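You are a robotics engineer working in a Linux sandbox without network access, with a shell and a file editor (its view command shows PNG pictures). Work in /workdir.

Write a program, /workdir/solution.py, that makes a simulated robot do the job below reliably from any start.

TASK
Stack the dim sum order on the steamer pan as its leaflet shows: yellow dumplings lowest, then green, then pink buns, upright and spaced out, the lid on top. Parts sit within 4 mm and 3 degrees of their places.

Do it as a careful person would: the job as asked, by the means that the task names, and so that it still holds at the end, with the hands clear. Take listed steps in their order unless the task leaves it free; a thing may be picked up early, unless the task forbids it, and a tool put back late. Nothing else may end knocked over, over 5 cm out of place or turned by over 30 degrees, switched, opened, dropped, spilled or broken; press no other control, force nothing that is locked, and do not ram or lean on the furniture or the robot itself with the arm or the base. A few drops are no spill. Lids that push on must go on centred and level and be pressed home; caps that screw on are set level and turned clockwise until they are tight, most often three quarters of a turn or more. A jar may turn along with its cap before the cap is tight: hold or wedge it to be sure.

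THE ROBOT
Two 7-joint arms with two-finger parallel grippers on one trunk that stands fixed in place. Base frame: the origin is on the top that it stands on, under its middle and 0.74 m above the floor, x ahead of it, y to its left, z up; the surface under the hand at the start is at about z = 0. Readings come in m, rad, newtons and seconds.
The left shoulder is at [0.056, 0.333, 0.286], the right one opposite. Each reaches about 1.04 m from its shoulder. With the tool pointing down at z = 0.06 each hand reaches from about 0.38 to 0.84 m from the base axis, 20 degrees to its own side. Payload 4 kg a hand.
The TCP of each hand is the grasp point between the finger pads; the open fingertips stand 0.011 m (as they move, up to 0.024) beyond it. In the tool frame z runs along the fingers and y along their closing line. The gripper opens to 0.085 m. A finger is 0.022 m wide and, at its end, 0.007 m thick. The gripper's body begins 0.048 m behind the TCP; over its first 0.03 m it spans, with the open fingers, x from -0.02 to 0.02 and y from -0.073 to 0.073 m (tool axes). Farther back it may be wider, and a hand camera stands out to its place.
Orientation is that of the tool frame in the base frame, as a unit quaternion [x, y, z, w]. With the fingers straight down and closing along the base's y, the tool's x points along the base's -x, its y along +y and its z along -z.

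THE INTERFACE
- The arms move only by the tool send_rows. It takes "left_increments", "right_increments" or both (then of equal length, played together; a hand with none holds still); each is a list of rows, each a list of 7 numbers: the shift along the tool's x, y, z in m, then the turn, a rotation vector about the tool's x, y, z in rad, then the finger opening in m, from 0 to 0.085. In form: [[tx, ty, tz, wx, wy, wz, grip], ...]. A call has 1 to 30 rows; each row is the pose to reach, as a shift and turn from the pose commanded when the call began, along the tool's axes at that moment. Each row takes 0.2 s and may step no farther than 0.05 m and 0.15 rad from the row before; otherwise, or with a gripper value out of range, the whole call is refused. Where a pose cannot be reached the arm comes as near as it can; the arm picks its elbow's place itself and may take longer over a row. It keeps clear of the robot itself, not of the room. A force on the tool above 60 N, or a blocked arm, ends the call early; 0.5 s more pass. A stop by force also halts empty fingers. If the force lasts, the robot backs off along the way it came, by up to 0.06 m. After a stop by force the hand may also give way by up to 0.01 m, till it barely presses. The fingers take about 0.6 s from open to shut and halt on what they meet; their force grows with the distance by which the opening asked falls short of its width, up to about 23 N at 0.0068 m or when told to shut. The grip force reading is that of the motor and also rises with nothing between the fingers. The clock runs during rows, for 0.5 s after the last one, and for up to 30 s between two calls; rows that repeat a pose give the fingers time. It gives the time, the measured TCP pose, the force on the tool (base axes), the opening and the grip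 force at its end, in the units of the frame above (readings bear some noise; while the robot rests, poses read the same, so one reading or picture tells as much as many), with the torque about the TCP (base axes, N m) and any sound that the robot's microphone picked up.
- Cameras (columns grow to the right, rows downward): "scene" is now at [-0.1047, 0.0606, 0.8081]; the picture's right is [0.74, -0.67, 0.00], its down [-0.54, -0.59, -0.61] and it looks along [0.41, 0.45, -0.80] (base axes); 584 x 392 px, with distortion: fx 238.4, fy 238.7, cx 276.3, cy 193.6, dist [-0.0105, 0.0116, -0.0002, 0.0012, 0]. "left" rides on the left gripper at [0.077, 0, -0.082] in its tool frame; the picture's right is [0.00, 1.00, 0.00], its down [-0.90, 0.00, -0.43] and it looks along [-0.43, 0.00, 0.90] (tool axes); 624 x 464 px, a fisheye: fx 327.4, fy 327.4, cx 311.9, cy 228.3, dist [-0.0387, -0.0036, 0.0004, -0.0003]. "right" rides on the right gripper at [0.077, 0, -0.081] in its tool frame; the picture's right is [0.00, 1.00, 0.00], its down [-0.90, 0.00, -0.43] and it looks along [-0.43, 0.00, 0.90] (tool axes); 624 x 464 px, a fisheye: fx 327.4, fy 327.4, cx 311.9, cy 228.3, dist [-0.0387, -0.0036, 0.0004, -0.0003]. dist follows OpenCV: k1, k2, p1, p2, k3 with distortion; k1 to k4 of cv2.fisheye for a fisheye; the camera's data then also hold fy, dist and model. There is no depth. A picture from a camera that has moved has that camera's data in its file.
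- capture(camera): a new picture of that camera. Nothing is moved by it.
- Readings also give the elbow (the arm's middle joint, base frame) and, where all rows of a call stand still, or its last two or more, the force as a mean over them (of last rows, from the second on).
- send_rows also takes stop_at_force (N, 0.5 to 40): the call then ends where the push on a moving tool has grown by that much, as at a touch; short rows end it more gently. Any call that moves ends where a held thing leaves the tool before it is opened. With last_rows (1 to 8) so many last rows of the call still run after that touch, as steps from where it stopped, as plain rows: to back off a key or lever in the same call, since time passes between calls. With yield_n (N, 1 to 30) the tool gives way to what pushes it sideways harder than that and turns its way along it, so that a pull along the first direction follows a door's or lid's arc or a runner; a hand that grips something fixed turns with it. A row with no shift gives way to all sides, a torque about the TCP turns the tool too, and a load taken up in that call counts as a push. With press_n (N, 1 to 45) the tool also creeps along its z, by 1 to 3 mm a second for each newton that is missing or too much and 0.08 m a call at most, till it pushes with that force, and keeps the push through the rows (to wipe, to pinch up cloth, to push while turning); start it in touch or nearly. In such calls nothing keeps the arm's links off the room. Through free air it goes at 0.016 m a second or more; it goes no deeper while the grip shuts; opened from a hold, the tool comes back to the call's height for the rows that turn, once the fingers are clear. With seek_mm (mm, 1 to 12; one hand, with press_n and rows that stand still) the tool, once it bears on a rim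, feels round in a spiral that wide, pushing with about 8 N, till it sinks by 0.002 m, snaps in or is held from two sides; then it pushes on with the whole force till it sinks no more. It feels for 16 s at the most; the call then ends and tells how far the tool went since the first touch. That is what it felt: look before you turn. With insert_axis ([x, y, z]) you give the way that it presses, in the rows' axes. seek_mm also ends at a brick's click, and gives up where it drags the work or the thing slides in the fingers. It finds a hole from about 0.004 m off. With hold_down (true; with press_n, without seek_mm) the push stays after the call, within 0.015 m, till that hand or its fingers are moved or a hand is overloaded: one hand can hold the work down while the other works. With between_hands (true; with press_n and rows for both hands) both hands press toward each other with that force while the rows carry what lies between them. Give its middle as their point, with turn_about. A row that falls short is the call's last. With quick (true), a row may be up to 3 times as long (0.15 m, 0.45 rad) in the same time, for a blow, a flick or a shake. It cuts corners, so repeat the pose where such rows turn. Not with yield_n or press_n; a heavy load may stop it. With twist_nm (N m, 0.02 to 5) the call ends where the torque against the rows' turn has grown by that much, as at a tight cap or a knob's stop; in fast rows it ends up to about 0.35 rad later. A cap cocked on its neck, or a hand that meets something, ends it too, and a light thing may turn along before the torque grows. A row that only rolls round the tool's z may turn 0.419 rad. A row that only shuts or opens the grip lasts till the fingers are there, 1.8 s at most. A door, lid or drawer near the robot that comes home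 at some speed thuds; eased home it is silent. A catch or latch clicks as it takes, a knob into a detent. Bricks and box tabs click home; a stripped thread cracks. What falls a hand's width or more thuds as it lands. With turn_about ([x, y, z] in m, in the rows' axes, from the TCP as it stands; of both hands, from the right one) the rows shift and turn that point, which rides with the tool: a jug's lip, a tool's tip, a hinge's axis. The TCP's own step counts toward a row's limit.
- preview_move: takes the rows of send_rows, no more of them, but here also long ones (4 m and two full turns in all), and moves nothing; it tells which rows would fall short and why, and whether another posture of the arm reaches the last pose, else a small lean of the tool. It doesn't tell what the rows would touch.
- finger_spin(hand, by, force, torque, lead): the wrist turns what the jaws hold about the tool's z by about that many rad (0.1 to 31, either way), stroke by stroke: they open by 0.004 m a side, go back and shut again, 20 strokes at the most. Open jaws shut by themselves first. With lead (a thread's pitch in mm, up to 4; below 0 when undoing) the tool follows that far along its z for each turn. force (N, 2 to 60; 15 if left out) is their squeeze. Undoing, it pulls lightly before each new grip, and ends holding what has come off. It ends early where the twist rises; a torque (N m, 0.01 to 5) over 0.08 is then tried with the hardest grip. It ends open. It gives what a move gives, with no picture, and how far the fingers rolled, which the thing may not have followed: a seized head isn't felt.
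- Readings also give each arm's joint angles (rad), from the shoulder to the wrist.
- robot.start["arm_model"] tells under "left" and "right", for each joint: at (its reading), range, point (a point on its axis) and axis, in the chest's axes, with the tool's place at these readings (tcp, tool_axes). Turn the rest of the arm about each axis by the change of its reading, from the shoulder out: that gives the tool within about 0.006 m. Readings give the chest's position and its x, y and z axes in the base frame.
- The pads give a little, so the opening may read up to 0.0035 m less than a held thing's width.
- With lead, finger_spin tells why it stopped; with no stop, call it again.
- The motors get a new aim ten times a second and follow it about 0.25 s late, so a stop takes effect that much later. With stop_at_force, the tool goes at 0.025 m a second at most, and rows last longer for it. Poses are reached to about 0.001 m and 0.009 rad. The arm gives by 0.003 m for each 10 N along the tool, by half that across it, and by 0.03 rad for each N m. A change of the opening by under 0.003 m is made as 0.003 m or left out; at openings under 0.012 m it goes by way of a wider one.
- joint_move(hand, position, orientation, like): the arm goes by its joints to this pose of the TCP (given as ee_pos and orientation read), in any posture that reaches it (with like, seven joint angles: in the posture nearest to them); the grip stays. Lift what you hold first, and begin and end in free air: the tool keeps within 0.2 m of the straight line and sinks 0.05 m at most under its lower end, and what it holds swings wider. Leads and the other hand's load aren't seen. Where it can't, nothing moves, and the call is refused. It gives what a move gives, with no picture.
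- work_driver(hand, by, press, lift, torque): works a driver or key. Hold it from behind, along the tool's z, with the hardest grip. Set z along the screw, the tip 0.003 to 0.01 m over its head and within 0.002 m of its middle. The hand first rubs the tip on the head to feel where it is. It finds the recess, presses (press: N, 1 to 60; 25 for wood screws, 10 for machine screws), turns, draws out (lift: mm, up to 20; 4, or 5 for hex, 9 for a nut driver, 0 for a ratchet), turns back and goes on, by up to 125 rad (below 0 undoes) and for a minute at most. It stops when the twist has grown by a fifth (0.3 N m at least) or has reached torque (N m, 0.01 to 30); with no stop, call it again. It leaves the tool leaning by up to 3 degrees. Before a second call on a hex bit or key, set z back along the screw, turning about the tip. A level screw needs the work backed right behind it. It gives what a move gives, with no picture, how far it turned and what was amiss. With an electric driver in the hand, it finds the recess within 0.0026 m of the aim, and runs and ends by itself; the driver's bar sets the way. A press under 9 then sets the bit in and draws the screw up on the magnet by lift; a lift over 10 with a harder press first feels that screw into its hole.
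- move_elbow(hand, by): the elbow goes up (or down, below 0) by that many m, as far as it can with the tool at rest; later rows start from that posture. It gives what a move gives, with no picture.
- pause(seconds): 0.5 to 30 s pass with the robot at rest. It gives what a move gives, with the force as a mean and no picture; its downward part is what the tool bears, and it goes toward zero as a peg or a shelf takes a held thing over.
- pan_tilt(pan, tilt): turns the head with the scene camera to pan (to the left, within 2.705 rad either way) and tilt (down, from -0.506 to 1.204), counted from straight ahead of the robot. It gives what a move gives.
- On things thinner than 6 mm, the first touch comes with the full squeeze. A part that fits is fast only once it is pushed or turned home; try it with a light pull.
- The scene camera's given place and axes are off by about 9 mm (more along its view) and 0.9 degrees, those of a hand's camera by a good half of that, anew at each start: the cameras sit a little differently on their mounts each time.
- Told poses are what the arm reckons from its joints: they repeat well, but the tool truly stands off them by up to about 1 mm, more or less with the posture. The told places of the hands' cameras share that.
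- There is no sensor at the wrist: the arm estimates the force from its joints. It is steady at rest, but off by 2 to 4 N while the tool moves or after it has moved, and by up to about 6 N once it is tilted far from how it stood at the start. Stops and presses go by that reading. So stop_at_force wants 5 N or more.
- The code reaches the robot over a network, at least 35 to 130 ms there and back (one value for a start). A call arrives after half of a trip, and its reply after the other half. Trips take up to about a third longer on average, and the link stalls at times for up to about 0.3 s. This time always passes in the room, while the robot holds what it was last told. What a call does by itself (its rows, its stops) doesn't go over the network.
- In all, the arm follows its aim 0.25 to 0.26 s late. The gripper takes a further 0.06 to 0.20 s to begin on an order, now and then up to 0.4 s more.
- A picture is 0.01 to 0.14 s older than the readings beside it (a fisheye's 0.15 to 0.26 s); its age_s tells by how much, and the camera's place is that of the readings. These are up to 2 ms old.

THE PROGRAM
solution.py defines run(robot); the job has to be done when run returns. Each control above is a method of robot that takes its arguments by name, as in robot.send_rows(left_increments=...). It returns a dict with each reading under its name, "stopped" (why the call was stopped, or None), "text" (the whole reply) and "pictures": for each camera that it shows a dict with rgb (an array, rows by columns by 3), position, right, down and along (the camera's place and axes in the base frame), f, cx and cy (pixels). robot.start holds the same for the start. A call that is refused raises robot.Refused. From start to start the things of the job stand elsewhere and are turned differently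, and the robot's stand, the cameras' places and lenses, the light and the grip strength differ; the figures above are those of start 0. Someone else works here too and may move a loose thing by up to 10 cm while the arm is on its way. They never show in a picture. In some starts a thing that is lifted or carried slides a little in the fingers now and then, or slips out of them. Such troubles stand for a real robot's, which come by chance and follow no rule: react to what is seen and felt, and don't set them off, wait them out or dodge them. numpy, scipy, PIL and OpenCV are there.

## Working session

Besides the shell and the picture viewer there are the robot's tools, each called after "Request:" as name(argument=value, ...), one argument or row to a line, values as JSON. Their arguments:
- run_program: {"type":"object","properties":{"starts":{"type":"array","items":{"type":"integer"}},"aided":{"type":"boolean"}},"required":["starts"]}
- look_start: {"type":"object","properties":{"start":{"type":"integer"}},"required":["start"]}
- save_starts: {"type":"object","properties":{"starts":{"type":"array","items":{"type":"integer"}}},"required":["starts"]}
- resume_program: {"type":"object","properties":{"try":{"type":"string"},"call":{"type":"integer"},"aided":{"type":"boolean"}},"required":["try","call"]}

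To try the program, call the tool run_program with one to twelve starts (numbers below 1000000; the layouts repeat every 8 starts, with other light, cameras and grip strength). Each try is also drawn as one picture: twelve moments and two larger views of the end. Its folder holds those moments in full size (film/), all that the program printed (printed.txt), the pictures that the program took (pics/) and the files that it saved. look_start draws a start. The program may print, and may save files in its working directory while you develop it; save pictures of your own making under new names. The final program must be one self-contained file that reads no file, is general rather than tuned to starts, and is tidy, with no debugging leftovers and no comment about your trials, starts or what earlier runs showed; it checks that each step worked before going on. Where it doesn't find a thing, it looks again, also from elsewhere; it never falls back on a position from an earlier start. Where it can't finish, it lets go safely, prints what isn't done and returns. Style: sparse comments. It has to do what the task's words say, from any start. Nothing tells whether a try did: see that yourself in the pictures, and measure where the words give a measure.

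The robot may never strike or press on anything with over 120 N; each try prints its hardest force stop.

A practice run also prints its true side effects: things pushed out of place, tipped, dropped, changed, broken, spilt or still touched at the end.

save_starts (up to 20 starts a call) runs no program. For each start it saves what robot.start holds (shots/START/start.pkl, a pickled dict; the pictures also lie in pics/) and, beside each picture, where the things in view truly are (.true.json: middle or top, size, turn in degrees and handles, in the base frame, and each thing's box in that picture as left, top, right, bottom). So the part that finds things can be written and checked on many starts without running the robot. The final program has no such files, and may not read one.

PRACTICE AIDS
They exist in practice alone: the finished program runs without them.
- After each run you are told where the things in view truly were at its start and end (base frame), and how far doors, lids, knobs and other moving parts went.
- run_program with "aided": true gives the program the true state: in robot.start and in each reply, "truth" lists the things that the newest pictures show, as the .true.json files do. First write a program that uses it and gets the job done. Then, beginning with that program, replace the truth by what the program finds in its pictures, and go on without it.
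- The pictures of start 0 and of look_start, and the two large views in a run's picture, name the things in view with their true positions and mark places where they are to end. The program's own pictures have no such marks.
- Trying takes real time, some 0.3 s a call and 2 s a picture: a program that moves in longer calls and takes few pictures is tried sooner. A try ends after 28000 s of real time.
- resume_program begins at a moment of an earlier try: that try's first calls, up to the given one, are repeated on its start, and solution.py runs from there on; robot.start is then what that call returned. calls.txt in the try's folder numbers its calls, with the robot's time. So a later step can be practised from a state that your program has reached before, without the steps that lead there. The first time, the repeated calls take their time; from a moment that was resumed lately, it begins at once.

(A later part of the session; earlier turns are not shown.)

```bash
cd /workdir; cp solution_043.py solution.py; for f in runs/046_*/notes.txt; do echo $f; grep -vE "mount|survey|STACKED" $f | sed 's/left hand out of reach, approached as far as the arm can//' | cut -c1-130 | head -50; done
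```

```text
runs/046_start79/notes.txt
 125.5   GRIP felt 38.9 true 39.0 37.6
 132.2   lean yaw 87 1.1
 140.2 DROP green 2
 169.1   FOUND green [627.0, 245.0, 31.0] tilt 137 ('true', 138, [0.5, -0.8, -0.5]) pic 25
 175.0   lean yaw 15 -0.0
 187.2   GRIP felt 37.3 true 38.9 43.3 38.4 36.1
 189.2 STOP stopped in row 8 (left hand): the held thing left the tool; the comman rows 9 grip 36.3 35.3
 198.8   lean yaw -105 -0.6
 223.8   FOUND green [602.0, 217.0, 31.0] tilt 136 ('true', 137, [1.2, -1.3, -0.0]) pic 33
 233.1   lean yaw -75 -0.5
 244.1   GRIP felt 34.9 true 38.9 41.0 36.1 35.3!
 256.3   lean yaw 82 1.0
 279.1   FOUND green [294.0, 29.0, 27.0] tilt 137 ('true', 137, [-0.1, -0.6, -0.0]) pic 40
 286.6   lean yaw -38 0.1
 296.6   GRIP felt 39.0 true 38.5 37.6
 303.7   lean yaw -105 -0.6
 327.6   FOUND green [306.0, 19.0, 28.0] tilt 116 ('true', 115, [0.9, -1.0, 0.3]) pic 47
 334.7   lean yaw 75 -0.4
 344.7   GRIP felt 39.1 true 37.1 37.6
 351.4   lean yaw 82 1.0
 373.7   FOUND green [297.0, -7.0, 27.0] tilt 0 ('true', 0, [0.6, -1.3, 0.6]) pic 54
 377.8 END tilts []
 399.0   GRIP felt 33.0 true 32.9 38.4 33.1 37.2 34.6 38.4 33.1 37.2 34.6 31.5
 406.5   lean yaw -109 1.2
 414.4 DROP yellow 2
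 429.5   FOUND yellow [466.0, -54.0, 54.0] tilt 107 ('true', 92, [175.3, 153.4, -23.3]) pic 63
runs/046_start80/notes.txt
 140.4   GRIP felt 38.4 true 37.1 43.9 40.0 43.9 38.9 36.4
 148.5   lean yaw 118 1.3
 156.7 DROP green 0
 175.4   FOUND green [543.0, 468.0, 72.0] tilt 136 ('true', 137, [-0.2, 0.3, 0.5]) pic 25
 181.8   lean yaw 45 -0.5
 192.0   GRIP felt 38.2 true 37.3 44.3 39.2 36.7
 199.5   lean yaw 112 0.8
 219.5   FOUND green [406.0, 380.0, 27.0] tilt 0 ('true', 0, [0.2, 0.0, 0.6]) pic 32
 223.5 END tilts []
 239.7   GRIP felt 41.5 true 40.9 48.2 42.5 42.5 42.5 39.6
 252.5   lean yaw 132 1.3
 260.4 DROP pink 1
 285.2   FOUND pink [545.0, 765.0, 32.0] tilt 147 ('true', 147, [0.3, 0.5, -1.3]) pic 42
runs/046_start81/notes.txt
  19.3 elbow left [220.0, 58.0] dt 2.3 shift [0.0, -0.1, -0.1] [-0.52, 0.19, -0.97, 1.57, 0.15, 1.46, 2.69]
 138.9   GRIP felt 32.6 true 31.6 38.7 34.1 38.0 32.8 29.6
 147.7   lean yaw 52 1.2
 155.7 DROP yellow 0
 173.2   FOUND yellow [456.0, -69.0, 44.0] tilt 110 ('true', 0, [224.8, 93.9, -13.8]) pic 24
 178.9   lean yaw -8 0.2
 183.1 TROUBLE stopped in row 4 (left hand): the force on the tool passed its limit at 62 N (the readings are from after the stop)
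 188.1 UNWIND left [0.88, 0.49, 0.02, 1.1, 0.13, 1.41, -0.75]
 189.4 END tilts []
 201.3   GRIP felt 42.9 true 42.8 41.6
 211.7   lean yaw -122 1.1
 219.7 DROP pink 1
 242.3   FOUND pink [550.0, -3.0, 30.0] tilt 10 ('true', 0, [-0.1, -0.8, -0.0]) pic 34
 247.0 END tilts []
 260.5   GRIP felt 38.9 true 37.6 37.7
 268.4   lean yaw -110 1.2
 276.0 DROP green 1
 294.6   FOUND green [651.0, 6.0, 33.0] tilt 44 ('true', 24, [0.6, -0.2, 2.6]) pic 44
 302.1   lean yaw 45 0.1
 311.0   GRIP felt 37.9 true 37.5 44.5 39.3 36.4
 326.3   lean yaw -158 0.8
 350.1   FOUND green [267.0, 5.0, 27.0] tilt 0 ('true', 0, [0.4, 0.4, 1.1]) pic 51
 355.1 END tilts []
 370.7   GRIP felt 42.3 true 42.1 48.4 43.2 40.8
 384.1   lean yaw -123 1.2
 392.7 DROP pink 2
 412.8   FOUND pink [555.0, 91.0, 31.0] tilt 104 ('true', 103, [1.2, 1.0, 0.0]) pic 61
runs/046_start84/notes.txt
 127.8   GRIP felt 38.9 true 38.8 37.7
 134.8   lean yaw -65 1.1
 143.1 DROP green 1
 165.8   FOUND green [611.0, 591.0, 28.0] tilt 1 ('true', 0, [1.0, -1.2, 0.5]) pic 26
 170.6 END tilts []
 181.9   GRIP felt 32.7 true 33.0 31.2
 190.2   lean yaw 106 1.1
 198.5 DROP yellow 0
 218.7   FOUND yellow [585.0, 422.0, 49.0] tilt 89 ('true', 92, [17.6, -5.3, 23.2]) pic 35
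 224.4   lean yaw 60 -0.2
 228.9 STOP stopped in row 4 (left hand): the held thing left the tool; the comman rows 4 grip 43.4 46.3
 231.8 TROUBLE stopped in row 4 (left hand): the force on the tool passed its limit at 60 N (the readings are from after the stop)
 237.1 UNWIND left [-0.28, 0.66, -0.01, 0.8, -0.16, 1.78, -0.78]
 238.5 END tilts [96]
 249.3   GRIP felt 42.9 true 43.0 41.3
 257.4   lean yaw 109 1.3
 265.7 DROP pink 0
 284.6   FOUND pink [560.0, 434.0, 74.0] tilt 148 ('true', 148, [0.8, -2.3, -1.6]) pic 44
 284.6 TROUBLE a tipped pink dumpling cannot be reached
 292.1 UNWIND left [-0.22, 0.27, -0.1, 1.4, 0.02, 1.47, -1.57]
 294.1 END tilts [96, 148]
 309.2   GRIP felt 31.6 true 31.4 38.9 32.9 32.9 32.9 30.0
 317.3   lean yaw 99 1.3
 326.1 DROP yellow 0
 347.4   FOUND yellow [590.0, 474.0, 73.0] tilt 92 ('true', 92, [0.0, 0.4, -0.9]) pic 53
 352.2   lean yaw 98 -0.0
 360.2   GRIP felt 33.0 true 32.5 31.2
 370.5   lean yaw -60 -0.6
 396.2   FOUND yellow [590.0, 442.0, 66.0] tilt 113 ('true', 96, [9.1, -19.3, -1.1]) pic 61
 396.2 TROUBLE a tipped yellow dumpling cannot be reached
 404.6 UNWIND left [-0.27, 0.78, 0.04, 0.56, -0.04, 1.81, 1.6]
 406.0 END tilts [92, 96, 148]
```

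```bash
cd /workdir && ls && cmp solution.py solution_043.py && wc -l src/*.py solution_043.py && cat b.sh
```

```text
__pycache__
b.sh
cam.py
chk.py
clean.py
data.py
e1.py
e10.py
e11.py
e12.py
e13.py
e14.py
e15.py
e16.py
e17.py
e18.py
e19.py
e2.py
e20.py
e21.py
e22.py
e23.py
e24.py
e25.py
e26.py
e27.py
e28.py
e3.py
e4.py
e5.py
e6.py
e7.py
e8.py
e9.py
edit.py
ev.py
gr.py
lib0.py
lib1.py
mk.sh
mont.py
mounts.pkl
pics
runs
shots
solution.py
solution_043.py
src
src_012
src_028
src_033
src_040
src_042
src_043
start0
t1.py
t10.py
t11.py
t12.py
t13.py
t14.py
t15.py
t16.py
t17.py
t18.py
t19.py
t2.py
t20.py
t21.py
t22.py
t23.py
t24.py
t25.py
t26.py
t27.py
t28.py
t29.py
t3.py
t30.py
t31.py
t32.py
t33.py
t34.py
t35.py
t36.py
t37.py
t38.py
t39.py
t4.py
t40.py
t5.py
t50.py
t51.py
t52.py
t53.py
t54.py
t55.py
t56.py
t57.py
t58.py
t59.py
t6.py
t60.py
t7.py
t8.py
t9.py
v
vis.py
    85 src/dbg.py
   780 src/j.py
   223 src/m.py
   134 src/v0.py
   146 src/v1.py
   226 src/v2.py
    66 src/v3.py
    27 src/v4.py
  1434 solution_043.py
  3121 total
#!/bin/bash
cd /workdir; cat src/v0.py src/v1.py src/v2.py src/v4.py src/v3.py src/m.py src/j.py > clean.py
if [ "$1" = final ]; then cp clean.py solution.py; else cat clean.py src/dbg.py $1 > solution.py; fi
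python3 -m py_compile solution.py && python3 -m pyflakes clean.py 2>/dev/null
```

```bash
cd /workdir && cat src/j.py
```

```text
CAMERA = np.array([0.077, 0.0, -0.082])
YAWS = np.radians(np.arange(0, 360, 7.5))


def grid(*values):
    return [v.ravel() for v in np.meshgrid(*values, indexing='ij')]


LEANS = pose(*grid(YAWS, np.arange(-0.6, 1.01, 0.1)))
LEANS_PLUMB = np.array([plumb(axes) for axes in LEANS])


class Job:
    def __init__(self, robot):
        self.robot, self.state = robot, dict(robot.start)
        self.arms = [Arm(robot, side, self.state) for side in ('left', 'right')]
        self.arm = None
        self.loose, self.stack, self.homes = [], [], []
        self.load = self.origin = None
        self.direction = 0.0
        self.todo, self.again = None, False

    # Moving among the things

    def solids(self, *without):
        return [thing.solid() for thing in self.loose + self.stack if thing not in without]

    def balls(self):
        balls = hand_balls(self.arm.grip)
        return balls if self.load is None else np.concatenate([balls, self.load])

    def outside(self, positions, axes, balls):
        """How far the hand reaches, low down, out of the area that the job's things were seen to fill."""
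        solids = np.array(self.solids() + self.homes)
        if not len(solids):
            return np.zeros(len(positions))
        normals = heading(YAWS[::2])[:, :2]
        border = (solids[:, :2] @ normals.T + solids[:, 3:4]).max(0)
        centres = positions[:, None] + balls[:, :3] @ np.swapaxes(axes, -1, -2)
        out = (centres[..., :2] @ normals.T - border).max(-1) + balls[:, 3] - 0.35 * centres[..., 2]
        return np.maximum(out * (centres[..., 2] - balls[:, 3] < 0.3), 0).max(1)

    def cost(self, positions, axes, balls, solids, room=0.02):
        gap = clearance(positions, axes, balls, solids)
        return (self.arm.strain(positions, axes) + 6 * np.maximum(1 - gap / room, 0) ** 2 + 150 * (gap < 0)
                + (self.outside(positions, axes, balls) / 0.025) ** 2)

    def turning(self, positions, axes):
        now = self.arm.posture(self.arm.position, self.arm.axes)[3]
        return 0.25 * np.abs(self.arm.posture(positions, axes)[3] - now)

    def travel(self, position, axes, step=0.04):
        """Up, across above everything on the way, and down."""
        arm = self.arm
        positions, frames = arm.path(position, axes, 0.015)
        lifts = np.arange(min(position[2], arm.position[2]), 0.5, 0.01)
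        needed = min(0.018, *clearance(positions[[0, -1]], frames[[0, -1]], self.balls(), self.solids())) - 0.001
        high = max(position[2], arm.position[2]) >= HIGH - 0.02
        for lift in lifts:
            raised = np.column_stack([positions[:, :2], np.maximum(positions[:, 2], lift)])
            if clearance(raised, frames, self.balls(), self.solids()).min() >= max(needed, 0.008):
                break
        if high and self.outside(raised, frames, self.balls()).max() > 0 or not self.loose + self.stack:
            lift = max(lift, HIGH - 0.02)
        far = flat(position, arm.position) > 0.03
        arm.rise(lift, step)
        if far and flat(position, arm.shoulder) > flat(arm.position, arm.shoulder):
            arm.raise_elbow()
        if lift > position[2] + 0.002:
            arm.go(at(position, lift), axes, step, within=0.008)
        arm.go(position, axes, step)
        if far:
            arm.raise_elbow()

    def lean_over(self, position, axes, height):
        """Comes level to so high above a leaning pose, and leans there."""
        if self.arm.strain(position + height * UP, plumb(axes)) < 100:
            self.travel(position + height * UP, plumb(axes), 0.03)
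        self.travel(position + height * UP, axes, 0.03)

    def look(self, target, height, twist=None, aside=0.0):
        """A picture of target from about height above it, with open fingers."""
        yaws, tilts, heights = grid(YAWS, np.arange(0, 0.81, 0.1), height + np.array([0, 0.03, 0.06, 0.1]))
        axes = pose(yaws, tilts)
        rays = axes @ [-0.24, aside, 0.97]
        positions = target + rays / rays[:, 2:] * heights[:, None] - axes @ CAMERA
        cost = self.cost(positions, axes, hand_balls(0.085), self.solids()) + 25 * (heights - height)
        cost += 2 * tilts + 8 * np.maximum(tilts - 0.45, 0)
        if twist is None:
            cost += self.turning(positions, axes)
        else:
            cost += 2 * np.abs(self.arm.posture(positions, axes)[3] - twist)
        best = cost.argmin()
        if cost[best] > 100:
            return None
        if clearance(self.arm.position[None], self.arm.axes[None], hand_balls(0.085), self.solids())[0] < 0.01:
            self.arm.go(self.arm.position + 0.04 * UP, within=0.008)
        self.arm.grip = 0.085
        self.travel(positions[best], axes[best])
        return self.arm.view()

    # Finding the things

    def hints(self):
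        """Rough places of the job's things in the head camera's pictures."""
        picture = self.robot.start['pictures']['scene']
        for pan in (0.0, 0.9, -0.9, None):
            view, middle = View(picture), np.array([0.4, 0.0, 0.06])
            rims = [c for shape in (BASKET, PAN) for c in spot_rims(view, shape, middle, 0.75, 0.47, 0.004)]
            if rims:
                food = [c for kind, c in spot_food(view, at(rims[0], TRAY_FLOOR), 0.75, 0.003) if kind is GREEN]
                return [c for c in rims if flat(c, rims[0]) < 0.45] + food
            if pan is not None:
                self.state.update(self.robot.pan_tilt(pan=pan, tilt=0.95))
                picture = self.robot.capture(camera='scene')['pictures']['scene']
        raise Trouble('no basket or pan is in sight')

    def take_arm(self, arm, places):
        """Swings the other arm away from places and works with this one."""
        other = self.arms[arm is self.arms[0]]
        for each in self.arms:
            each.rise(HIGH)
        for angle in np.arange(0.8, 1.7, 0.2):
            spot = at(other.shoulder + 0.42 * heading(other.sign * angle), HIGH + 0.03)
            if all(flat(spot, place) > 0.38 for place in places):
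                break
        other.go(spot, level(other.sign * angle), within=0.02)
        other.raise_elbow()
        self.arm = arm

    def note(self, things):
        for thing in things:
            near = 0.025 if isinstance(thing.shape, Dumpling) else 0.1
            if all(flat(thing.centre, part.centre) > 0.08 for part in self.stack):
                self.loose = [old for old in self.loose if isinstance(old.shape, Dumpling) != (near < 0.1)
                              or flat(old.centre, thing.centre) > near] + [thing]

    def note_view(self, view):
        """Notes what lies below the camera, well in view."""
        half = min(0.9 * view.position[2], 0.36)
        self.note(find_parts(view, view.position, half) + find_food(view, at(view.position, TRAY_FLOOR), half))

    def of_kind(self, shape):
        return [thing for thing in self.loose if thing.shape is shape]

    def missing(self, wanted):
        return [shape.name for shape, count in wanted.items() if len(self.of_kind(shape)) < count]

    def search(self, wanted, places):
        """Pictures from above places, then from farther around, until so many of each shape are known."""
        places, seen, views = [at(p, 0.05) for p in places], [], []
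        middle = np.mean(places, axis=0)
        for place in places + [middle + r * heading(a) for r in (0.2, 0.38) for a in YAWS[::6]]:
            if self.missing(wanted) and all(flat(place, old) > 0.12 for old in seen) and place[0] > 0.1:
                seen.append(place)
                view = self.look(place, 0.39)
                if view and self.arm.mount is None:
                    self.arm.mount = rough_mount(view)
                    view.set_mount(self.arm.mount)
                if view:
                    self.note_view(view)
                    views.append(view)
        return views

    def find(self, wanted, places):
        self.search(wanted, places)
        if self.missing(wanted):
            raise Trouble('not found: ' + ', '.join(self.missing(wanted)))

    def carry_stand(self, edge, frame, places):
        """Takes the stand by its raised edge to the best of places; gives its pose if it slipped out on the way."""
        arm = self.arm
        holds = [turn([0, np.pi / 6, 0]) @ level(way * np.pi / 2) for way in (1, -1)]
        hold = min(holds, key=lambda hold: arm.strain(edge, frame @ hold))

        def grasp(edge, frame):
            return edge + 0.018 * frame @ hold[:, 2], frame @ hold

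        position, axes = grasp(edge, frame)
        yaw = bearing(frame[:, 0])
        ends = [(cost + 2 * abs(wrap(angle - yaw)), grasp(place, turn(angle * UP))) for cost, place, angle in places]
        ends = [end for _, end in sorted(ends, key=lambda end: end[0] + arm.strain(*end[1])) if arm.strain(*end) < 100]
        if not ends or arm.strain(position, axes) > 100:
            raise Trouble('the leaflet cannot be reached or has no room')
        arm.grip = 0.06
        self.travel(at(position - 0.045 * axes[:, 2], HIGH), plumb(axes))
        arm.go(position - 0.045 * axes[:, 2], axes, 0.02, within=0.006)
        if arm.touch(position, 10, 0.005):
            raise Trouble('the edge of the leaflet was missed')
        arm.set_grip(0.0, 4)
        self.origin = position, axes, 0.06
        held = arm.go(*grasp(at(edge, EDGE_HEIGHT + 0.04), turn(yaw * UP)), 0.012, 0.004, wary=True)
        outline = np.linspace(PANEL, np.roll(PANEL, 1, 0), 12).reshape(-1, 3) @ hold - 0.018 * UP
        balls = np.column_stack([outline, np.full(len(outline), 0.02)])
        columns = [[*each.shoulder[:2], -1, 0.06, 1] for each in self.arms]
        for end, axes in ends:
            above = at(end, arm.position[2])
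            if clearance(*arm.path(above, axes), balls, columns).min() > 0:
                break
        else:
            raise Trouble('there is no way for the leaflet')
        held = held and arm.reading('opening') > 0.001 and arm.go(above, axes, 0.02, 0.004, wary=True)
        if held and arm.go(end + 0.025 * UP, axes, 0.012, 0.004, wary=True):
            arm.touch(end - 0.002 * UP, 7)
        slipped = None if held else (at(arm.position - 0.018 * arm.axes[:, 2], EDGE_HEIGHT), arm.axes @ hold.T)
        self.origin = None
        arm.set_grip(0.06)
        if held:
            arm.go(arm.position - 0.06 * arm.axes[:, 2], within=0.008)
        self.withdraw()
        return slipped

    def clear_leaflet(self, views, edge, frame):
        """Lifts the leaflet's stand off the parts that it has fallen onto and lays it on the bare top."""
        print('The leaflet lies on the parts; it is laid aside.')
        foot = self.arm.shoulder
        places = list(berths(views, foot, [(edge + 0.05 * frame[:, 0], 0.22), (foot, 0.09)]))
        bias = (fit_stand(views, edge, frame)[0] - edge) * UP
        self.loose = []
        for _ in range(3):
            stand = self.carry_stand(edge, frame, places)
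            if stand is None:
                return
            views = [self.look(at(stand[0] + 0.15 * heading(angle), 0.05), 0.39) for angle in YAWS[::8]]
            edge, frame = fit_stand([view for view in views if view], *stand)
            edge -= bias
        raise Trouble('the leaflet does not stay in the fingers')

    def tune_camera(self, views):
        """Finds the hand camera's mount from these pictures and closer ones of the pan."""
        for _ in range(2):
            way, pan = self.arm.side_of_twist(), self.of_kind(PAN)[0]
            poses = ((0.16, 1.9, 0), (0.22, 0, 0.6), (0.22, 0, -0.6), (0.16, -1.9, 0))
            views += [self.look(pan.centre, height, way * twist, aside) for height, twist, aside in poses]
            views = [view for view in views if view]
            mount = calibrate(views)
            if mount is not None:
                self.arm.mount, self.loose = mount, []
                for view in views:
                    view.set_mount(mount)
                    self.note_view(view)
                return
            views = [self.look(pan.centre, 0.39)]
        raise Trouble('the hand camera could not be tuned')

    def survey(self):
        self.loose, hints = [], self.hints()
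        middle = (np.min(hints, axis=0) + np.max(hints, axis=0)) / 2
        self.take_arm(min(self.arms, key=lambda arm: max(flat(arm.shoulder, c) for c in hints)), hints)
        wanted = {PAN: 1, BASKET: len(ORDER), LID: 1, **{kind: len(slots) for kind, slots in ORDER}}
        places = [middle] + sorted(hints, key=lambda c: -flat(c, middle))
        views = self.search(wanted, places)
        stand = find_stand(views, middle) if self.missing(wanted) else None
        if stand:
            self.clear_leaflet(views, *stand)
            views = self.search(wanted, places)
        self.find({PAN: 1}, places)
        self.tune_camera(views[:4])
        self.find(wanted, places)
        # The slats lie along the board, whose x runs from the baskets to the food.
        yaws = np.array([basket.yaw for basket in self.of_kind(BASKET)])
        yaw = yaws[np.abs(wrap(yaws[:, None] - yaws, np.pi)).sum(1).argmin()]
        yaw += np.median(wrap(yaws - yaw, np.pi))
        way = (np.mean([t.centre for t in self.loose if isinstance(t.shape, Dumpling)], axis=0)
               - np.mean([t.centre for t in self.of_kind(BASKET)], axis=0))
        self.direction = yaw if way @ heading(yaw) > 0 else yaw + np.pi
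        pan = self.locate_part(PAN, middle)
        pan = self.gauge(PAN, pan.centre) or pan
        self.loose = [thing for thing in self.loose if thing.shape is not PAN]
        self.homes, self.stack = self.solids(), [pan]

    def gauge(self, shape, seat):
        """The part at seat, as the mean of two pictures from opposite sides; as first seen if it is not level there."""
        parts, side = [], self.arm.side_of_twist()
        for twist in (1.5 * side, -1.5 * side):
            view = self.look(seat, 0.18, twist)
            part = view and measure_part(view, shape, seat, True, reaches=WIDE)
            if part and abs(part.centre[2] - seat[2]) < 0.0035 and part.axes[2, 2] > np.cos(0.04):
                part = measure_part(view, shape, at(part.centre, seat[2]))
            parts += [part] if part else []
        level_parts = [part for part in parts if part.centre[2] == seat[2]]
        if not level_parts:
            return parts[0] if parts else None
        first, last = level_parts[0], level_parts[-1]
        if flat(first.centre, last.centre) > 0.005:
            return last
        return Thing(shape, (first.centre + last.centre) / 2, first.yaw + wrap(last.yaw - first.yaw, np.pi / 2) / 2)

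    def find_top(self, view, half):
        """Measures the top of the stack anew; gives where this picture shows it, or None."""
        top = self.stack[-1]
        for guess in [top.centre] + spot_rims(view, top.shape, top.centre, half):
            fit = Fit(view, top.shape, guess)
            if fit.support > 0.6 and fit.visible > 0.3:
                shift = fit.centre - top.centre
< truncated lines 298-505 >
...train(sets + 0.07 * UP, axes) + 0.5 * self.turning(sets, axes))
        place = np.reshape(places, (-1, len(tilts)))
        total = pick.min(0) + place.min(0) + 5 * tilts
        best = total.argmin()
        if total[best] > 100:
            raise Trouble(f'a {kind.name} dumpling cannot be reached')
        index, yaw = divmod(place[:, best].argmin(), len(YAWS))
        return pose(YAWS[pick[:, best].argmin()], tilts[best]), pose(YAWS[yaw], tilts[best]), index

    def holds(self, view, kind, grip, slide=0.006):
        """Whether the picture shows the dumpling between the fingers, give or take a slide."""
        foot = self.arm.position + self.arm.axes @ grip[0]
        for slid in (0, slide):
            fit = Fit(view, kind, foot - slid * UP, (0.005, 0.003, 0.0015), self.arm.axes @ grip[1])
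            if fit.support > 0.42 and flat(fit.centre, foot) < 0.003 + slide:
                return True
        return False

    def feel_width(self, food, position, axes):
        """The dumpling's width, from the play that it has when each finger in turn pushes it a little."""
        arm, kind, play = self.arm, food.shape, 0.0
        least = kind.width * np.ptp(kind.skin @ food.axes.T @ axes[:, 1]) / (2 * kind.radius)
        arm.set_grip(1.05 * least + 0.0013, 1)
        for side in (1, -1):
            shift = side * 0.0032 * axes[:, 1]
            arm.send(arm.rows(np.linspace(arm.position, position + shift, 4)[[1, 2, 3, 3]], np.stack([axes] * 4)))
            fit = Fit(arm.view(), kind, food.centre + 0.7 * shift, (0.004, 0.002, 0.0015), food.axes)
            play -= side * (fit.centre - arm.position) @ axes[:, 1]
        return np.clip(arm.reading('opening') - play, least, 1.05 * least)

    def lift_dumpling(self, food, position, axes, rise):
        """Grips food in this pose and lifts it; gives its foot and axes in the tool's frame."""
        arm, kind = self.arm, food.shape
        arm.go(position, axes, 0.012, within=0.0007)
        arm.take_softly(self.feel_width(food, position, axes))
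        self.origin = position, axes, kind.width + 0.012
        frame = arm.axes.T @ food.axes
        foot = (food.middle - arm.position) @ arm.axes * [1, 0, 1] - kind.middle * frame[:, 2]
        arm.go(position + rise * UP, axes, 0.012, within=0.004)
        return foot, frame

    def move_dumpling(self, food, angles, inside):
        """Takes food to the best of these slots; tells how it went."""
        arm, kind = self.arm, food.shape
        axes, end_axes, index = self.plan_dumpling(food, self.slots(angles), inside)
        arm.grip = kind.width + 0.012
        rise = 0.075 if food in inside else 0.06
        self.travel(self.pinch(kind, food.centre, axes) + rise * UP, axes)
        view = arm.view()
        fit = Fit(view, kind, food.centre, (0.005, 0.003, 0.0015))
        if food not in inside:
            self.loose.remove(food)
            self.note(find_food(view, food.centre, 0.13))
        if fit.support < 0.5 or flat(fit.centre, food.centre) > 0.006:
            return 'moved'
        self.loose = [thing for thing in self.loose if flat(thing.centre, fit.centre) > 0.02]
        position = self.pinch(kind, fit.centre, axes)
        entry = position - axes[:, 2] * (kind.height + 0.002)
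        arm.go(entry, axes, 0.02, within=0.003)
        check = Fit(arm.view(), kind, fit.centre, (0.005, 0.003, 0.0015))
        if check.support < 0.42 or flat(check.centre, fit.centre) > 0.0025:
            arm.go(entry + 0.03 * UP, within=0.004)
            self.loose += [] if food in inside else [Thing(kind, fit.centre)]
            return 'moved'
        grip = self.lift_dumpling(Thing(kind, fit.centre), position, axes, rise - 0.01)
        view = arm.view()
        if not self.holds(view, kind, grip):
            left = Fit(view, kind, fit.centre, (0.005, 0.003, 0.0015))
            if left.support < 0.6 or flat(left.centre, fit.centre) > 0.005:
                return 'lost'
            self.loose += [] if food in inside else [Thing(kind, left.centre)]
            return 'missed'
        self.load = np.array([[*(grip[0] + grip[1] @ UP * kind.radius), kind.radius]])
        for _ in range(3):
            slot = self.slots(angles)[index]
            self.travel(slot - end_axes @ grip[0] + 0.068 * UP, end_axes, 0.03)
            view = arm.view()
            if not self.holds(view, kind, grip):
                return 'lost'
            if self.find_top(view, 0.13) is not None and flat(slot, self.slots(angles)[index]) < 0.004:
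                break
        position = self.slots(angles)[index] - end_axes @ grip[0] + 0.0008 * UP
        return 'set' if self.set_down(kind, grip, position, end_axes) else 'lost'

    def set_down(self, kind, grip, position, axes):
        """Lowers the held dumpling and lets go; tells whether it stayed in the fingers until then."""
        arm, held = self.arm, True
        near = position - axes[:, 2] * 0.012
        for goal, step, within in ((near + 0.026 * UP, 0.015, 0.003), (near, 0.015, 0.0007), (position, 0.005, 0.001)):
            while held:
                arrived = arm.go(goal, axes, step, within, wary=True)
                if not arrived or within > 0.002:
                    held = self.holds(arm.view(), kind, grip, min(arm.position[2] - position[2], 0.012) / 2)
                if arrived:
                    break
        arm.set_grip(kind.width + 0.008)
        arm.go(near + 0.055 * UP, axes, 0.015, within=0.004)
        return held

    def look_inside(self, kind, angles, count):
        """The dumplings that stand in the top basket; looks from more sides if they are fewer than count."""
        inside = []
        for twist in (None, 0.0, 1.8, -1.8):
            view, bias = self.look_at_stack(twist)
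            floor = self.stack[-1].centre - SLATS_BELOW_RIM * UP
            for thing in find_food(view, floor, 0.07, [(kind, slot) for slot in self.slots(angles)], 0.45):
                thing.centre -= bias
                if flat(thing.centre, floor) < 0.06 and all(flat(thing.centre, t.centre) > 0.02 for t in inside):
                    inside.append(thing)
            if len(inside) >= count:
                break
        return inside

    def fill(self, kind, angles):
        angles = np.array(angles)
        inside = self.look_inside(kind, angles, len(angles)) if self.again else []
        for _ in range(3 * len(angles) + 8):
            slots = self.slots(angles)
            gaps = np.array([[flat(food.centre, slot) for slot in slots] for food in inside]).reshape(-1, len(slots))
            free = ~(gaps < 0.0023).any(0)
            if not free.any():
                return
            strays = [food for food, gap in zip(inside, gaps) if gap.min() >= 0.0023]
            if strays:
                food = strays[0]
                free = np.arange(len(slots)) == np.argmin([flat(food.centre, s) for s in slots] + 1.0 * ~free)
            else:
                self.find({kind: 1}, [thing.centre for thing in self.loose] + [slots[0]])
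                nearest = sorted(self.of_kind(kind), key=lambda thing: flat(thing.centre, slots[0]))[:free.sum()]
                food = max(nearest, key=lambda thing: flat(thing.centre, self.arm.shoulder))
            outcome = self.move_dumpling(food, angles[free], inside)
            self.load = self.origin = None
            others = [thing for thing in inside if thing is not food]
            if outcome == 'set' or strays and outcome != 'lost':
                inside = self.look_inside(kind, angles, len(others) + 1)
                outcome = outcome if len(inside) > len(others) else 'lost'
            if outcome == 'lost':
                self.retrieve(kind, others, food.centre)
                inside = self.look_inside(kind, angles, len(angles) - len(self.of_kind(kind)))
        raise Trouble(f'the {kind.name} dumplings are not all in their places')

    # A dumpling that has slipped out

    def look_past(self, inside, place, height, twist=None, aside=0.0):
        """A picture of place, in the top basket or on the board, with all that is known blanked out."""
        view, top = self.look(place, height, twist, aside), self.stack[-1].centre
        if view:
            view.hide(*inside, *[thing for thing in self.loose if isinstance(thing.shape, Dumpling)])
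            if flat(place, top) < 0.07:
                view.free[~view.outline(top + 0.067 * heading(YAWS))] = 0
            else:
                view.hide(*self.stack, *self.of_kind(BASKET))
        return view

    def find_lost(self, kind, inside, places):
        """Looks at places, then all over the board, for a dumpling that is not among the known ones."""
        top, seen, tried = self.stack[-1].centre, [], []
        for place in places + [top, top] + sorted(self.homes, key=lambda home: flat(home, places[-1])):
            way = self.arm.side_of_twist()
            if flat(place, top) < 0.07:
                place, half, twist = top - 0.026 * UP, 0.064, -1.5 * way
            elif all(flat(place, old) > 0.09 for old in seen):
                place, half, twist = at(place, 0.03), 0.17, None
                seen.append(place)
            else:
                continue
            view = self.look_past(inside, place, 0.21, twist)
            for spot in spot_fallen(view, kind, place, half)[:2] if view else []:
                on_board = self.outside(spot[None], np.eye(3)[None], np.zeros((1, 4)))[0] < 0.07
                if on_board and all(flat(spot, old) > 0.012 for old in tried):
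                    tried.append(spot)
                    way, poses = self.arm.side_of_twist(), ((1.6, 0.5), (0, 0.5), (0, -0.5), (-1.6, 0.5))
                    views = [self.look_past(inside, spot, 0.17, way * twist, aside) for twist, aside in poses]
                    food = find_fallen([view for view in views if view], kind, spot)
                    if food:
                        return food
        return None

    def leaning_pinch(self, kind, middles, floor, solids, cost):
        """Of the leaning poses that pinch a dumpling at middles, the best: its cost, position and axes."""
        arm, balls = self.arm, hand_balls(kind.width + 0.012)
        positions = middles - (fingertip(kind.width) - 0.008) * LEANS[:, :, 2]
        above = positions + 0.08 * UP
        lowest = (positions[:, 2:] + LEANS[:, 2] @ balls[:, :3].T - balls[:, 3]).min(1)
        flips = np.abs(arm.posture(above, LEANS)[3] - arm.posture(above, LEANS_PLUMB)[3]) > 1.2
        cost = cost + self.cost(positions, LEANS, balls, solids, 0.006) + 1000 * (flips | (lowest < floor + 0.001))
        cost += arm.strain(above, LEANS) + 0.2 * np.minimum(arm.strain(above, LEANS_PLUMB), 100)
        return cost.min(), positions[cost.argmin()], LEANS[cost.argmin()]

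    def turn_dumpling(self, food, inside):
        """Takes a tipped dumpling to the bare board and lets it go as upright as the hand can; gives that place."""
        arm, kind = self.arm, food.shape
        skin = (kind.skin - kind.middle * UP) @ food.axes.T
        solids = self.basket_solids(inside) if flat(food.middle, self.stack[-1].centre) < 0.07 else self.solids()
        _, across, along = (food.axes[:, 2] @ LEANS).T
        cost, position, axes = self.leaning_pinch(kind, food.middle, food.middle[2] + skin[:, 2].min(), solids,
                                                  30 * np.abs(across) + 12 * np.arccos(-0.999 * along))
        bare = [home for home in self.homes if home[3] > 0.05 and all(flat(home, s) > 0.09 for s in self.solids())]
        heights = 0.002 - (LEANS[:, 2] @ (skin @ axes).T).min(1, keepdims=True)
        tilts = np.arccos(0.999 * LEANS[:, 2] @ (food.axes[:, 2] @ axes))
        end_cost, end, end_axes = min((self.leaning_pinch(kind, at(home, BOARD_TOP) + heights * UP, BOARD_TOP,
                                                          self.solids(), 20 * tilts) for home in bare),
                                      key=lambda way: way[0])
        if max(cost, end_cost) > 140:
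            raise Trouble(f'a tipped {kind.name} dumpling cannot be reached')
        arm.grip = kind.width + 0.012
        self.lean_over(position, axes, 0.08)
        self.lift_dumpling(food, position, axes, 0.08)
        self.load = np.array([[*((food.middle - position) @ axes), kind.radius]])
        self.lean_over(end, end_axes, 0.08)
        arm.go(end, end_axes, 0.012)
        arm.set_grip(kind.width + 0.016, 5)
        self.load = self.origin = None
        arm.go(end + 0.08 * UP, end_axes, 0.02, within=0.004)
        self.travel(arm.position, plumb(end_axes))
        return end

    def retrieve(self, kind, inside, origin):
        """Finds a dumpling that was lost on the way from origin, and stands it up if it has tipped over."""
        places = [self.stack[-1].centre, origin]
        for _ in range(8):
            food = self.find_lost(kind, inside, places)
            if food is None:
                return
            if food.axes[2, 2] > 0.95:
                floor = min((0.0, BOARD_TOP, TRAY_FLOOR), key=lambda z: abs(z - food.centre[2]))
                return self.note([Thing(kind, at(food.centre, floor if food.centre[2] < 0.022 else food.centre[2]))])
            print(f'A {kind.name} dumpling has tipped over; it is stood up.')
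            places = [self.turn_dumpling(food, inside), food.middle]
        raise Trouble(f'a {kind.name} dumpling does not stand up')

    # The whole job

    def attempt(self, todo, step, *arguments):
        """Does a step; after trouble, begins it anew from what is then seen."""
        self.todo = todo
        for self.again in (False, True):
            try:
                return step(*arguments)
            except (Trouble, ValueError, self.robot.Refused) as trouble:
                print(f'Trying again: {trouble}')
                self.withdraw()
                if self.arm:
                    self.arm.unwind()
        return step(*arguments)

    def work(self):
        self.attempt('the whole order', self.survey)
        for number, (kind, angles) in enumerate(ORDER, 1):
            self.attempt(f'basket {number} and all above it', self.stack_part, BASKET)
            self.attempt(f'the {kind.name} dumplings and all above them', self.fill, kind, angles)
        self.attempt('the lid', self.stack_part, LID)

    def withdraw(self):
        """Puts back what the hand still holds and raises it."""
        if self.origin:
            position, axes, opening = self.origin
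            self.travel(position + 0.03 * UP, axes, 0.025)
            self.arm.touch(position, 6)
            self.arm.set_grip(opening)
            self.load = self.origin = None
        if self.arm:
            self.arm.rise(HIGH)


def run(robot):
    job = Job(robot)
    try:
        job.work()
        print('The order is stacked.')
    except Exception as trouble:
        print(f'Not done: {job.todo} ({trouble}).')
    try:
        job.withdraw()
    except (Trouble, robot.Refused):
        print('The hand could not be raised.')
```

```bash
cd /workdir && cat src/m.py src/v4.py
```

```text
HIGH = 0.35


class Trouble(Exception):
    pass


def level(yaw):
    """Tool axes with the fingers straight down and the tool's x toward yaw."""
    x = heading(yaw)
    down = np.broadcast_to(-UP, x.shape)
    return np.stack([x, np.cross(down, x), down], -1)


def pose(yaw, tilt=0.0):
    """As level, with the fingertips leaning by tilt toward the tool's x."""
    tilt = np.asarray(tilt, float)
    return level(yaw) @ turn(np.stack([0 * tilt, tilt, 0 * tilt], -1))


def swing(start, end):
    """The shortest rotation vector from one direction to another."""
    axis = np.cross(start, end)
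    size = np.linalg.norm(axis)
    return axis / max(size, 1e-9) * np.arctan2(size, np.dot(start, end))


def yaw_and_lean(axes):
    lean = swing(-UP, axes[:, 2])
    upright = turn(-lean) @ axes
    return bearing(upright[:, 0]), upright.T @ lean


def plumb(axes):
    return level(yaw_and_lean(axes)[0])


def fingertip(opening):
    """How far the fingertips stand beyond the TCP."""
    return np.sqrt(0.057 ** 2 - (opening / 2 - 0.005) ** 2) - 0.0325


def hand_balls(opening):
    """Balls (x, y, z, radius) that fill the hand, in the tool frame."""
    gap, tip = opening / 2, fingertip(opening)
    finger = [(x, gap + r, tip - back, r) for x in (-0.007, 0.007)
              for back, r in ((0.004, 0.004), (0.014, 0.0045), (0.026, 0.007))]
    finger += [(0, gap + 0.01, tip - 0.045, 0.016), (0, 0.03 + 0.55 * gap, -0.06, 0.021)]
    body = [(0, 0, -0.1, 0.045), (0, 0, -0.17, 0.048), (0, 0, -0.25, 0.048), (0.08, 0, -0.097, 0.03)]
    return np.array(finger + [(x, -y, z, r) for x, y, z, r in finger] + body)


def clearance(positions, axes, balls, solids):
    """The least distance from the balls to the solids, for each pose."""
    if not len(solids):
        return np.ones(len(positions))
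    x, y, inner, outer, top = np.array(solids).T
    centres = (positions[:, None] + balls[:, :3] @ np.swapaxes(axes, -1, -2))[..., None, :]
    away = np.hypot(centres[..., 0] - x, centres[..., 1] - y)
    beside, above = np.maximum(away - outer, inner - away), centres[..., 2] - top
    gap = np.hypot(np.maximum(beside, 0), np.maximum(above, 0)) + np.minimum(np.maximum(beside, above), 0)
    return (gap - balls[:, 3:]).min((1, 2))


class Arm:
    UPPER, FORE, HAND = 0.421, 0.314, 0.3095

    def __init__(self, robot, side, state):
        self.robot, self.side, self.state = robot, side, state
        self.sign = 1 if side == 'left' else -1
        self.shoulder = np.array(state['chest position']) + [0.056, 0.333 * self.sign, 0]
        self.grip = min(self.reading('opening'), 0.085)
        self.gain = self.mount = None

    def reading(self, name):
        return self.state[f'{self.side}_{name}']

    @property
    def position(self):
        return np.array(self.reading('ee_pos'))

    @property
    def axes(self):
        return Rotation.from_quat(self.reading('orientation')).as_matrix()

    def posture(self, positions, axes):
        """Stretch of the arm, its elbow's highest place, and the wrist's bend and twist there."""
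        line = positions - self.HAND * axes[..., 2] - self.shoulder
        stretch = np.linalg.norm(line, axis=-1, keepdims=True)
        line = line / stretch
        above = UP - line * line[..., 2:]
        above /= np.linalg.norm(above, axis=-1, keepdims=True)
        along = np.minimum((self.UPPER ** 2 + stretch ** 2 - self.FORE ** 2) / (2 * stretch), self.UPPER)
        elbow = line * along + above * np.sqrt(self.UPPER ** 2 - along ** 2)
        forearm = np.einsum('...i,...ij->...j', line * stretch - elbow, axes)
        bend = np.arctan2(np.hypot(forearm[..., 0], forearm[..., 1]), forearm[..., 2])
        return stretch[..., 0], self.shoulder + elbow, bend, np.arctan2(forearm[..., 1], forearm[..., 0])

    def side_of_twist(self):
        return 1 if self.posture(self.position, self.axes)[3] > 0 else -1

    def strain(self, positions, axes):
        """How awkward each pose is for the arm: about 1 if tiring, above 100 if out of reach."""
        stretch, _, bend, twist = self.posture(positions, axes)
        twist = np.abs(twist)
        beyond = (stretch > 0.722) | (stretch < 0.26) | (twist > 2.8) | (bend > 1.95) | (bend < 0.25)
        return (np.maximum(stretch - 0.66, 0) / 0.025) ** 2 + np.maximum(twist - 1.8, 0) ** 2 + 1000.0 * beyond

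    def path(self, position, axes, step=0.04):
        """Poses from here to there: round the shoulder, never through the wrist's stop, eased at both ends."""
        ends = []
        for p, r in ((self.position, self.axes), (position, axes)):
            yaw, lean = yaw_and_lean(r)
            ends.append([bearing(p - self.shoulder), flat(p, self.shoulder), p[2], yaw, *lean])
        first, last = np.array(ends)
        change = last - first
        change[0] = wrap(change[0])
        twisting = float(self.posture(position, axes)[3]) + self.sign * self.reading('joint angles')[6]
        change[3] = change[0] + twisting + wrap(change[3] - change[0] - twisting)
        length = np.linalg.norm([change[0] * max(first[1], last[1]), change[1], change[2]])
        count = max(length / step, np.linalg.norm(change[3:]) / 0.135, 0.01)
        weights = np.ones(int(np.ceil(count)))
        if count > 0.7:
            weights = np.concatenate([[0.3, 0.7], np.ones(max(int(np.ceil(count - 2)), 0)), [0.7, 0.3]])
        way = first + np.cumsum(weights)[:, None] / weights.sum() * change
        positions = self.shoulder * [1, 1, 0] + heading(way[:, 0]) * way[:, 1:2] + way[:, 2:3] * UP
        return positions, level(way[:, 3]) @ turn(way[:, 4:])

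    def rows(self, positions, axes):
        shifts = (positions - self.position) @ self.axes
        turns = Rotation.from_matrix(self.axes.T @ axes).as_rotvec()
        return np.column_stack([shifts, turns, np.full(len(shifts), self.grip)]).tolist()

    def send(self, rows, **options):
        self.state.update(self.robot.send_rows(**{f'{self.side}_increments': rows}, **options))
        stopped = self.state['stopped'] or ''
        if ('limit' in stopped or 'blocked' in stopped) and any(rows[-1][:6]):
            raise Trouble(stopped)
        return stopped

    def go(self, position, axes=None, step=0.04, within=0.0015, wary=False):
        """Moves to the pose; with wary, it gives up and tells so where what is held seems to leave."""
        position, axes = np.array(position, float), self.axes if axes is None else axes
        tries = 0
        while tries < 4:
            miss = np.linalg.norm(position - self.position)
            skew = Rotation.from_matrix(self.axes.T @ axes).magnitude()
            if miss < (within if tries else within / 4) and skew < 8 * within:
                break
            positions, frames = self.path(position, axes, step)
            if 'held thing' in self.send(self.rows(positions[:22], frames[:22])) and wary:
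                return False
            tries += 1 if len(positions) <= 22 and not self.state['stopped'] else 0.25
        if np.linalg.norm(position - self.position) > max(within, 0.004):
            raise Trouble(f'the {self.side} hand cannot reach {np.round(position, 3)}')
        return True

    def rise(self, height, step=0.04):
        """Goes up to this height; where straight up is out of reach, the hand comes level or nearer on the way."""
        climb = max(height - self.position[2], 0)
        inward = heading(bearing(self.shoulder - self.position))
        frames = [self.axes] + [plumb(self.axes)] * bool(climb > 0.02 and height > 0.3)
        ways = [(self.position + climb * UP + shift * inward, axes)
                for shift in np.arange(0, climb + 0.001, 0.02) for axes in frames]
        self.go(*min(ways, key=lambda way: self.strain(*way) > 100), step, within=0.008)

    def touch(self, position, force, step=0.002):
        """Creeps toward position; tells whether the tool met something."""
        count = int(np.clip(np.ceil(np.linalg.norm(position - self.position) / step), 1, 30))
        positions = np.linspace(self.position, position, count + 1)[1:]
        return 'force' in self.send(self.rows(positions, np.stack([self.axes] * count)), stop_at_force=force)

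    def set_grip(self, opening, rows=2):
        self.grip = float(np.clip(opening, 0, 0.085))
        for _ in range(3):
            if not self.send([[0.0] * 6 + [self.grip]] * rows):
                return

    def take_softly(self, width):
        """Grips with the fingers' least step, begun just clear of the thing: any other order may crush it."""
        aim = start = width + 0.0008
        for _ in range(4):
            if abs(self.reading('opening') - start) < 0.00065:
                break
            self.set_grip(self.reading('opening') + 0.004, 1)
            self.set_grip(aim, 1)
            aim -= (self.reading('opening') - start) / 2
        before = self.reading('opening')
        for step in (0.0021, 0.0024, 0.0027, 0.003):
            self.grip = before - step
            if self.send([[0.0] * 6 + [self.grip]]) or before - self.reading('opening') > 0.001:
                return

    def unwind(self):
        """Brings the joints back to their plain posture, high up in free air."""
        position, axes = self.position, self.axes
        self.rise(HIGH + 0.02)
        like = np.array(self.reading('joint angles'))
        like[:3] = -self.sign * bearing(position - self.shoulder), 0.4, 0.0
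        like[4:] = 0.0, abs(like[5]), -self.sign * self.posture(position, axes)[3]
        self.state.update(self.robot.joint_move(hand=self.side, position=self.position.tolist(),
                                                orientation=list(self.reading('orientation')), like=like.tolist()))
        self.go(position, axes)

    def raise_elbow(self):
        highest = self.posture(self.position, self.axes)[1]
        if np.linalg.norm(highest - self.reading('elbow')) > 0.07:
            rise = float(highest[2] - self.reading('elbow')[2])
            try:
                self.state.update(self.robot.move_elbow(hand=self.side, by=max(rise, 0) + 0.02))
            except self.robot.Refused:
                pass
        if abs(self.reading('joint angles')[2]) > 1.4:
            self.unwind()

    def view(self):
        self.state.update(self.robot.capture(camera=self.side))
        view = View(self.state['pictures'][self.side], self.gain, self.mount)
        view.hide_fingers(self.position, self.axes, self.reading('opening'))
        self.gain = view.gain
        return view


def spot_fallen(view, kind, around, half, step=0.001):
    """Where, on the level of around, a green or pink body or a yellow dumpling's garnish shows; best first."""
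    channel, radius = (GARNISH, 0.0025) if kind is YELLOW else (kind.bodies[0][0], 0.013)
    points, colour, free = view.plan(around, half + 0.03, step)
    hue = np.clip(colour @ channel / (colour.max(2) + 30), 0, 0.25) * (kind is YELLOW or hues(colour)[kind.name])
    disc, ring = annulus(0, radius, step)[0], annulus(1.5 * radius + 0.004, 2 * radius + 0.006, step)[0]
    score = spread(hue * free, disc) - 2 * spread(hue * free, ring) / np.maximum(spread(free, ring), 0.3)
    score = cv2.GaussianBlur(score, (0, 0), 1) * (np.linalg.norm(points - around, axis=2) < half)
    return [points[i, j] for i, j, _ in peaks(score, 0.06, 0.028 / step)]


def find_fallen(views, kind, guess):
    """The dumpling spotted near guess, however it lies, from pictures of several sides; None if they show none."""
    planes = [(0.02 * np.eye(3), guess)]
    for view in views:
        for spot in spot_fallen(view, kind, guess, 0.03)[:1]:
            ray = (spot - view.position) / np.linalg.norm(spot - view.position)
            planes.append((np.eye(3) - np.outer(ray, ray), spot))
    spot = np.linalg.solve(sum(m for m, _ in planes), sum(m @ point for m, point in planes))
    rise, tilts, count = (kind.height, [1.6], 20) if kind is YELLOW else (kind.middle, [0.9, 1.7, 2.4], 8)
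    ways = heading(np.linspace(0, 2 * np.pi, count, endpoint=False))
    starts = turn([np.zeros(3)] + [tilt * way for tilt in tilts for way in ways])
    fits = [fit_pose(views, kind, spot - rise * axes[:, 2], axes, (0.007, 0.004, 0.003, 0.002)) for axes in starts]
    score, foot, axes = max(fits, key=lambda fit: fit[0] + 0.03 * (fit[2][2, 2] > 0.97))
    return Thing(kind, foot, axes=axes, fit=fits) if score > 0.3 else None
```

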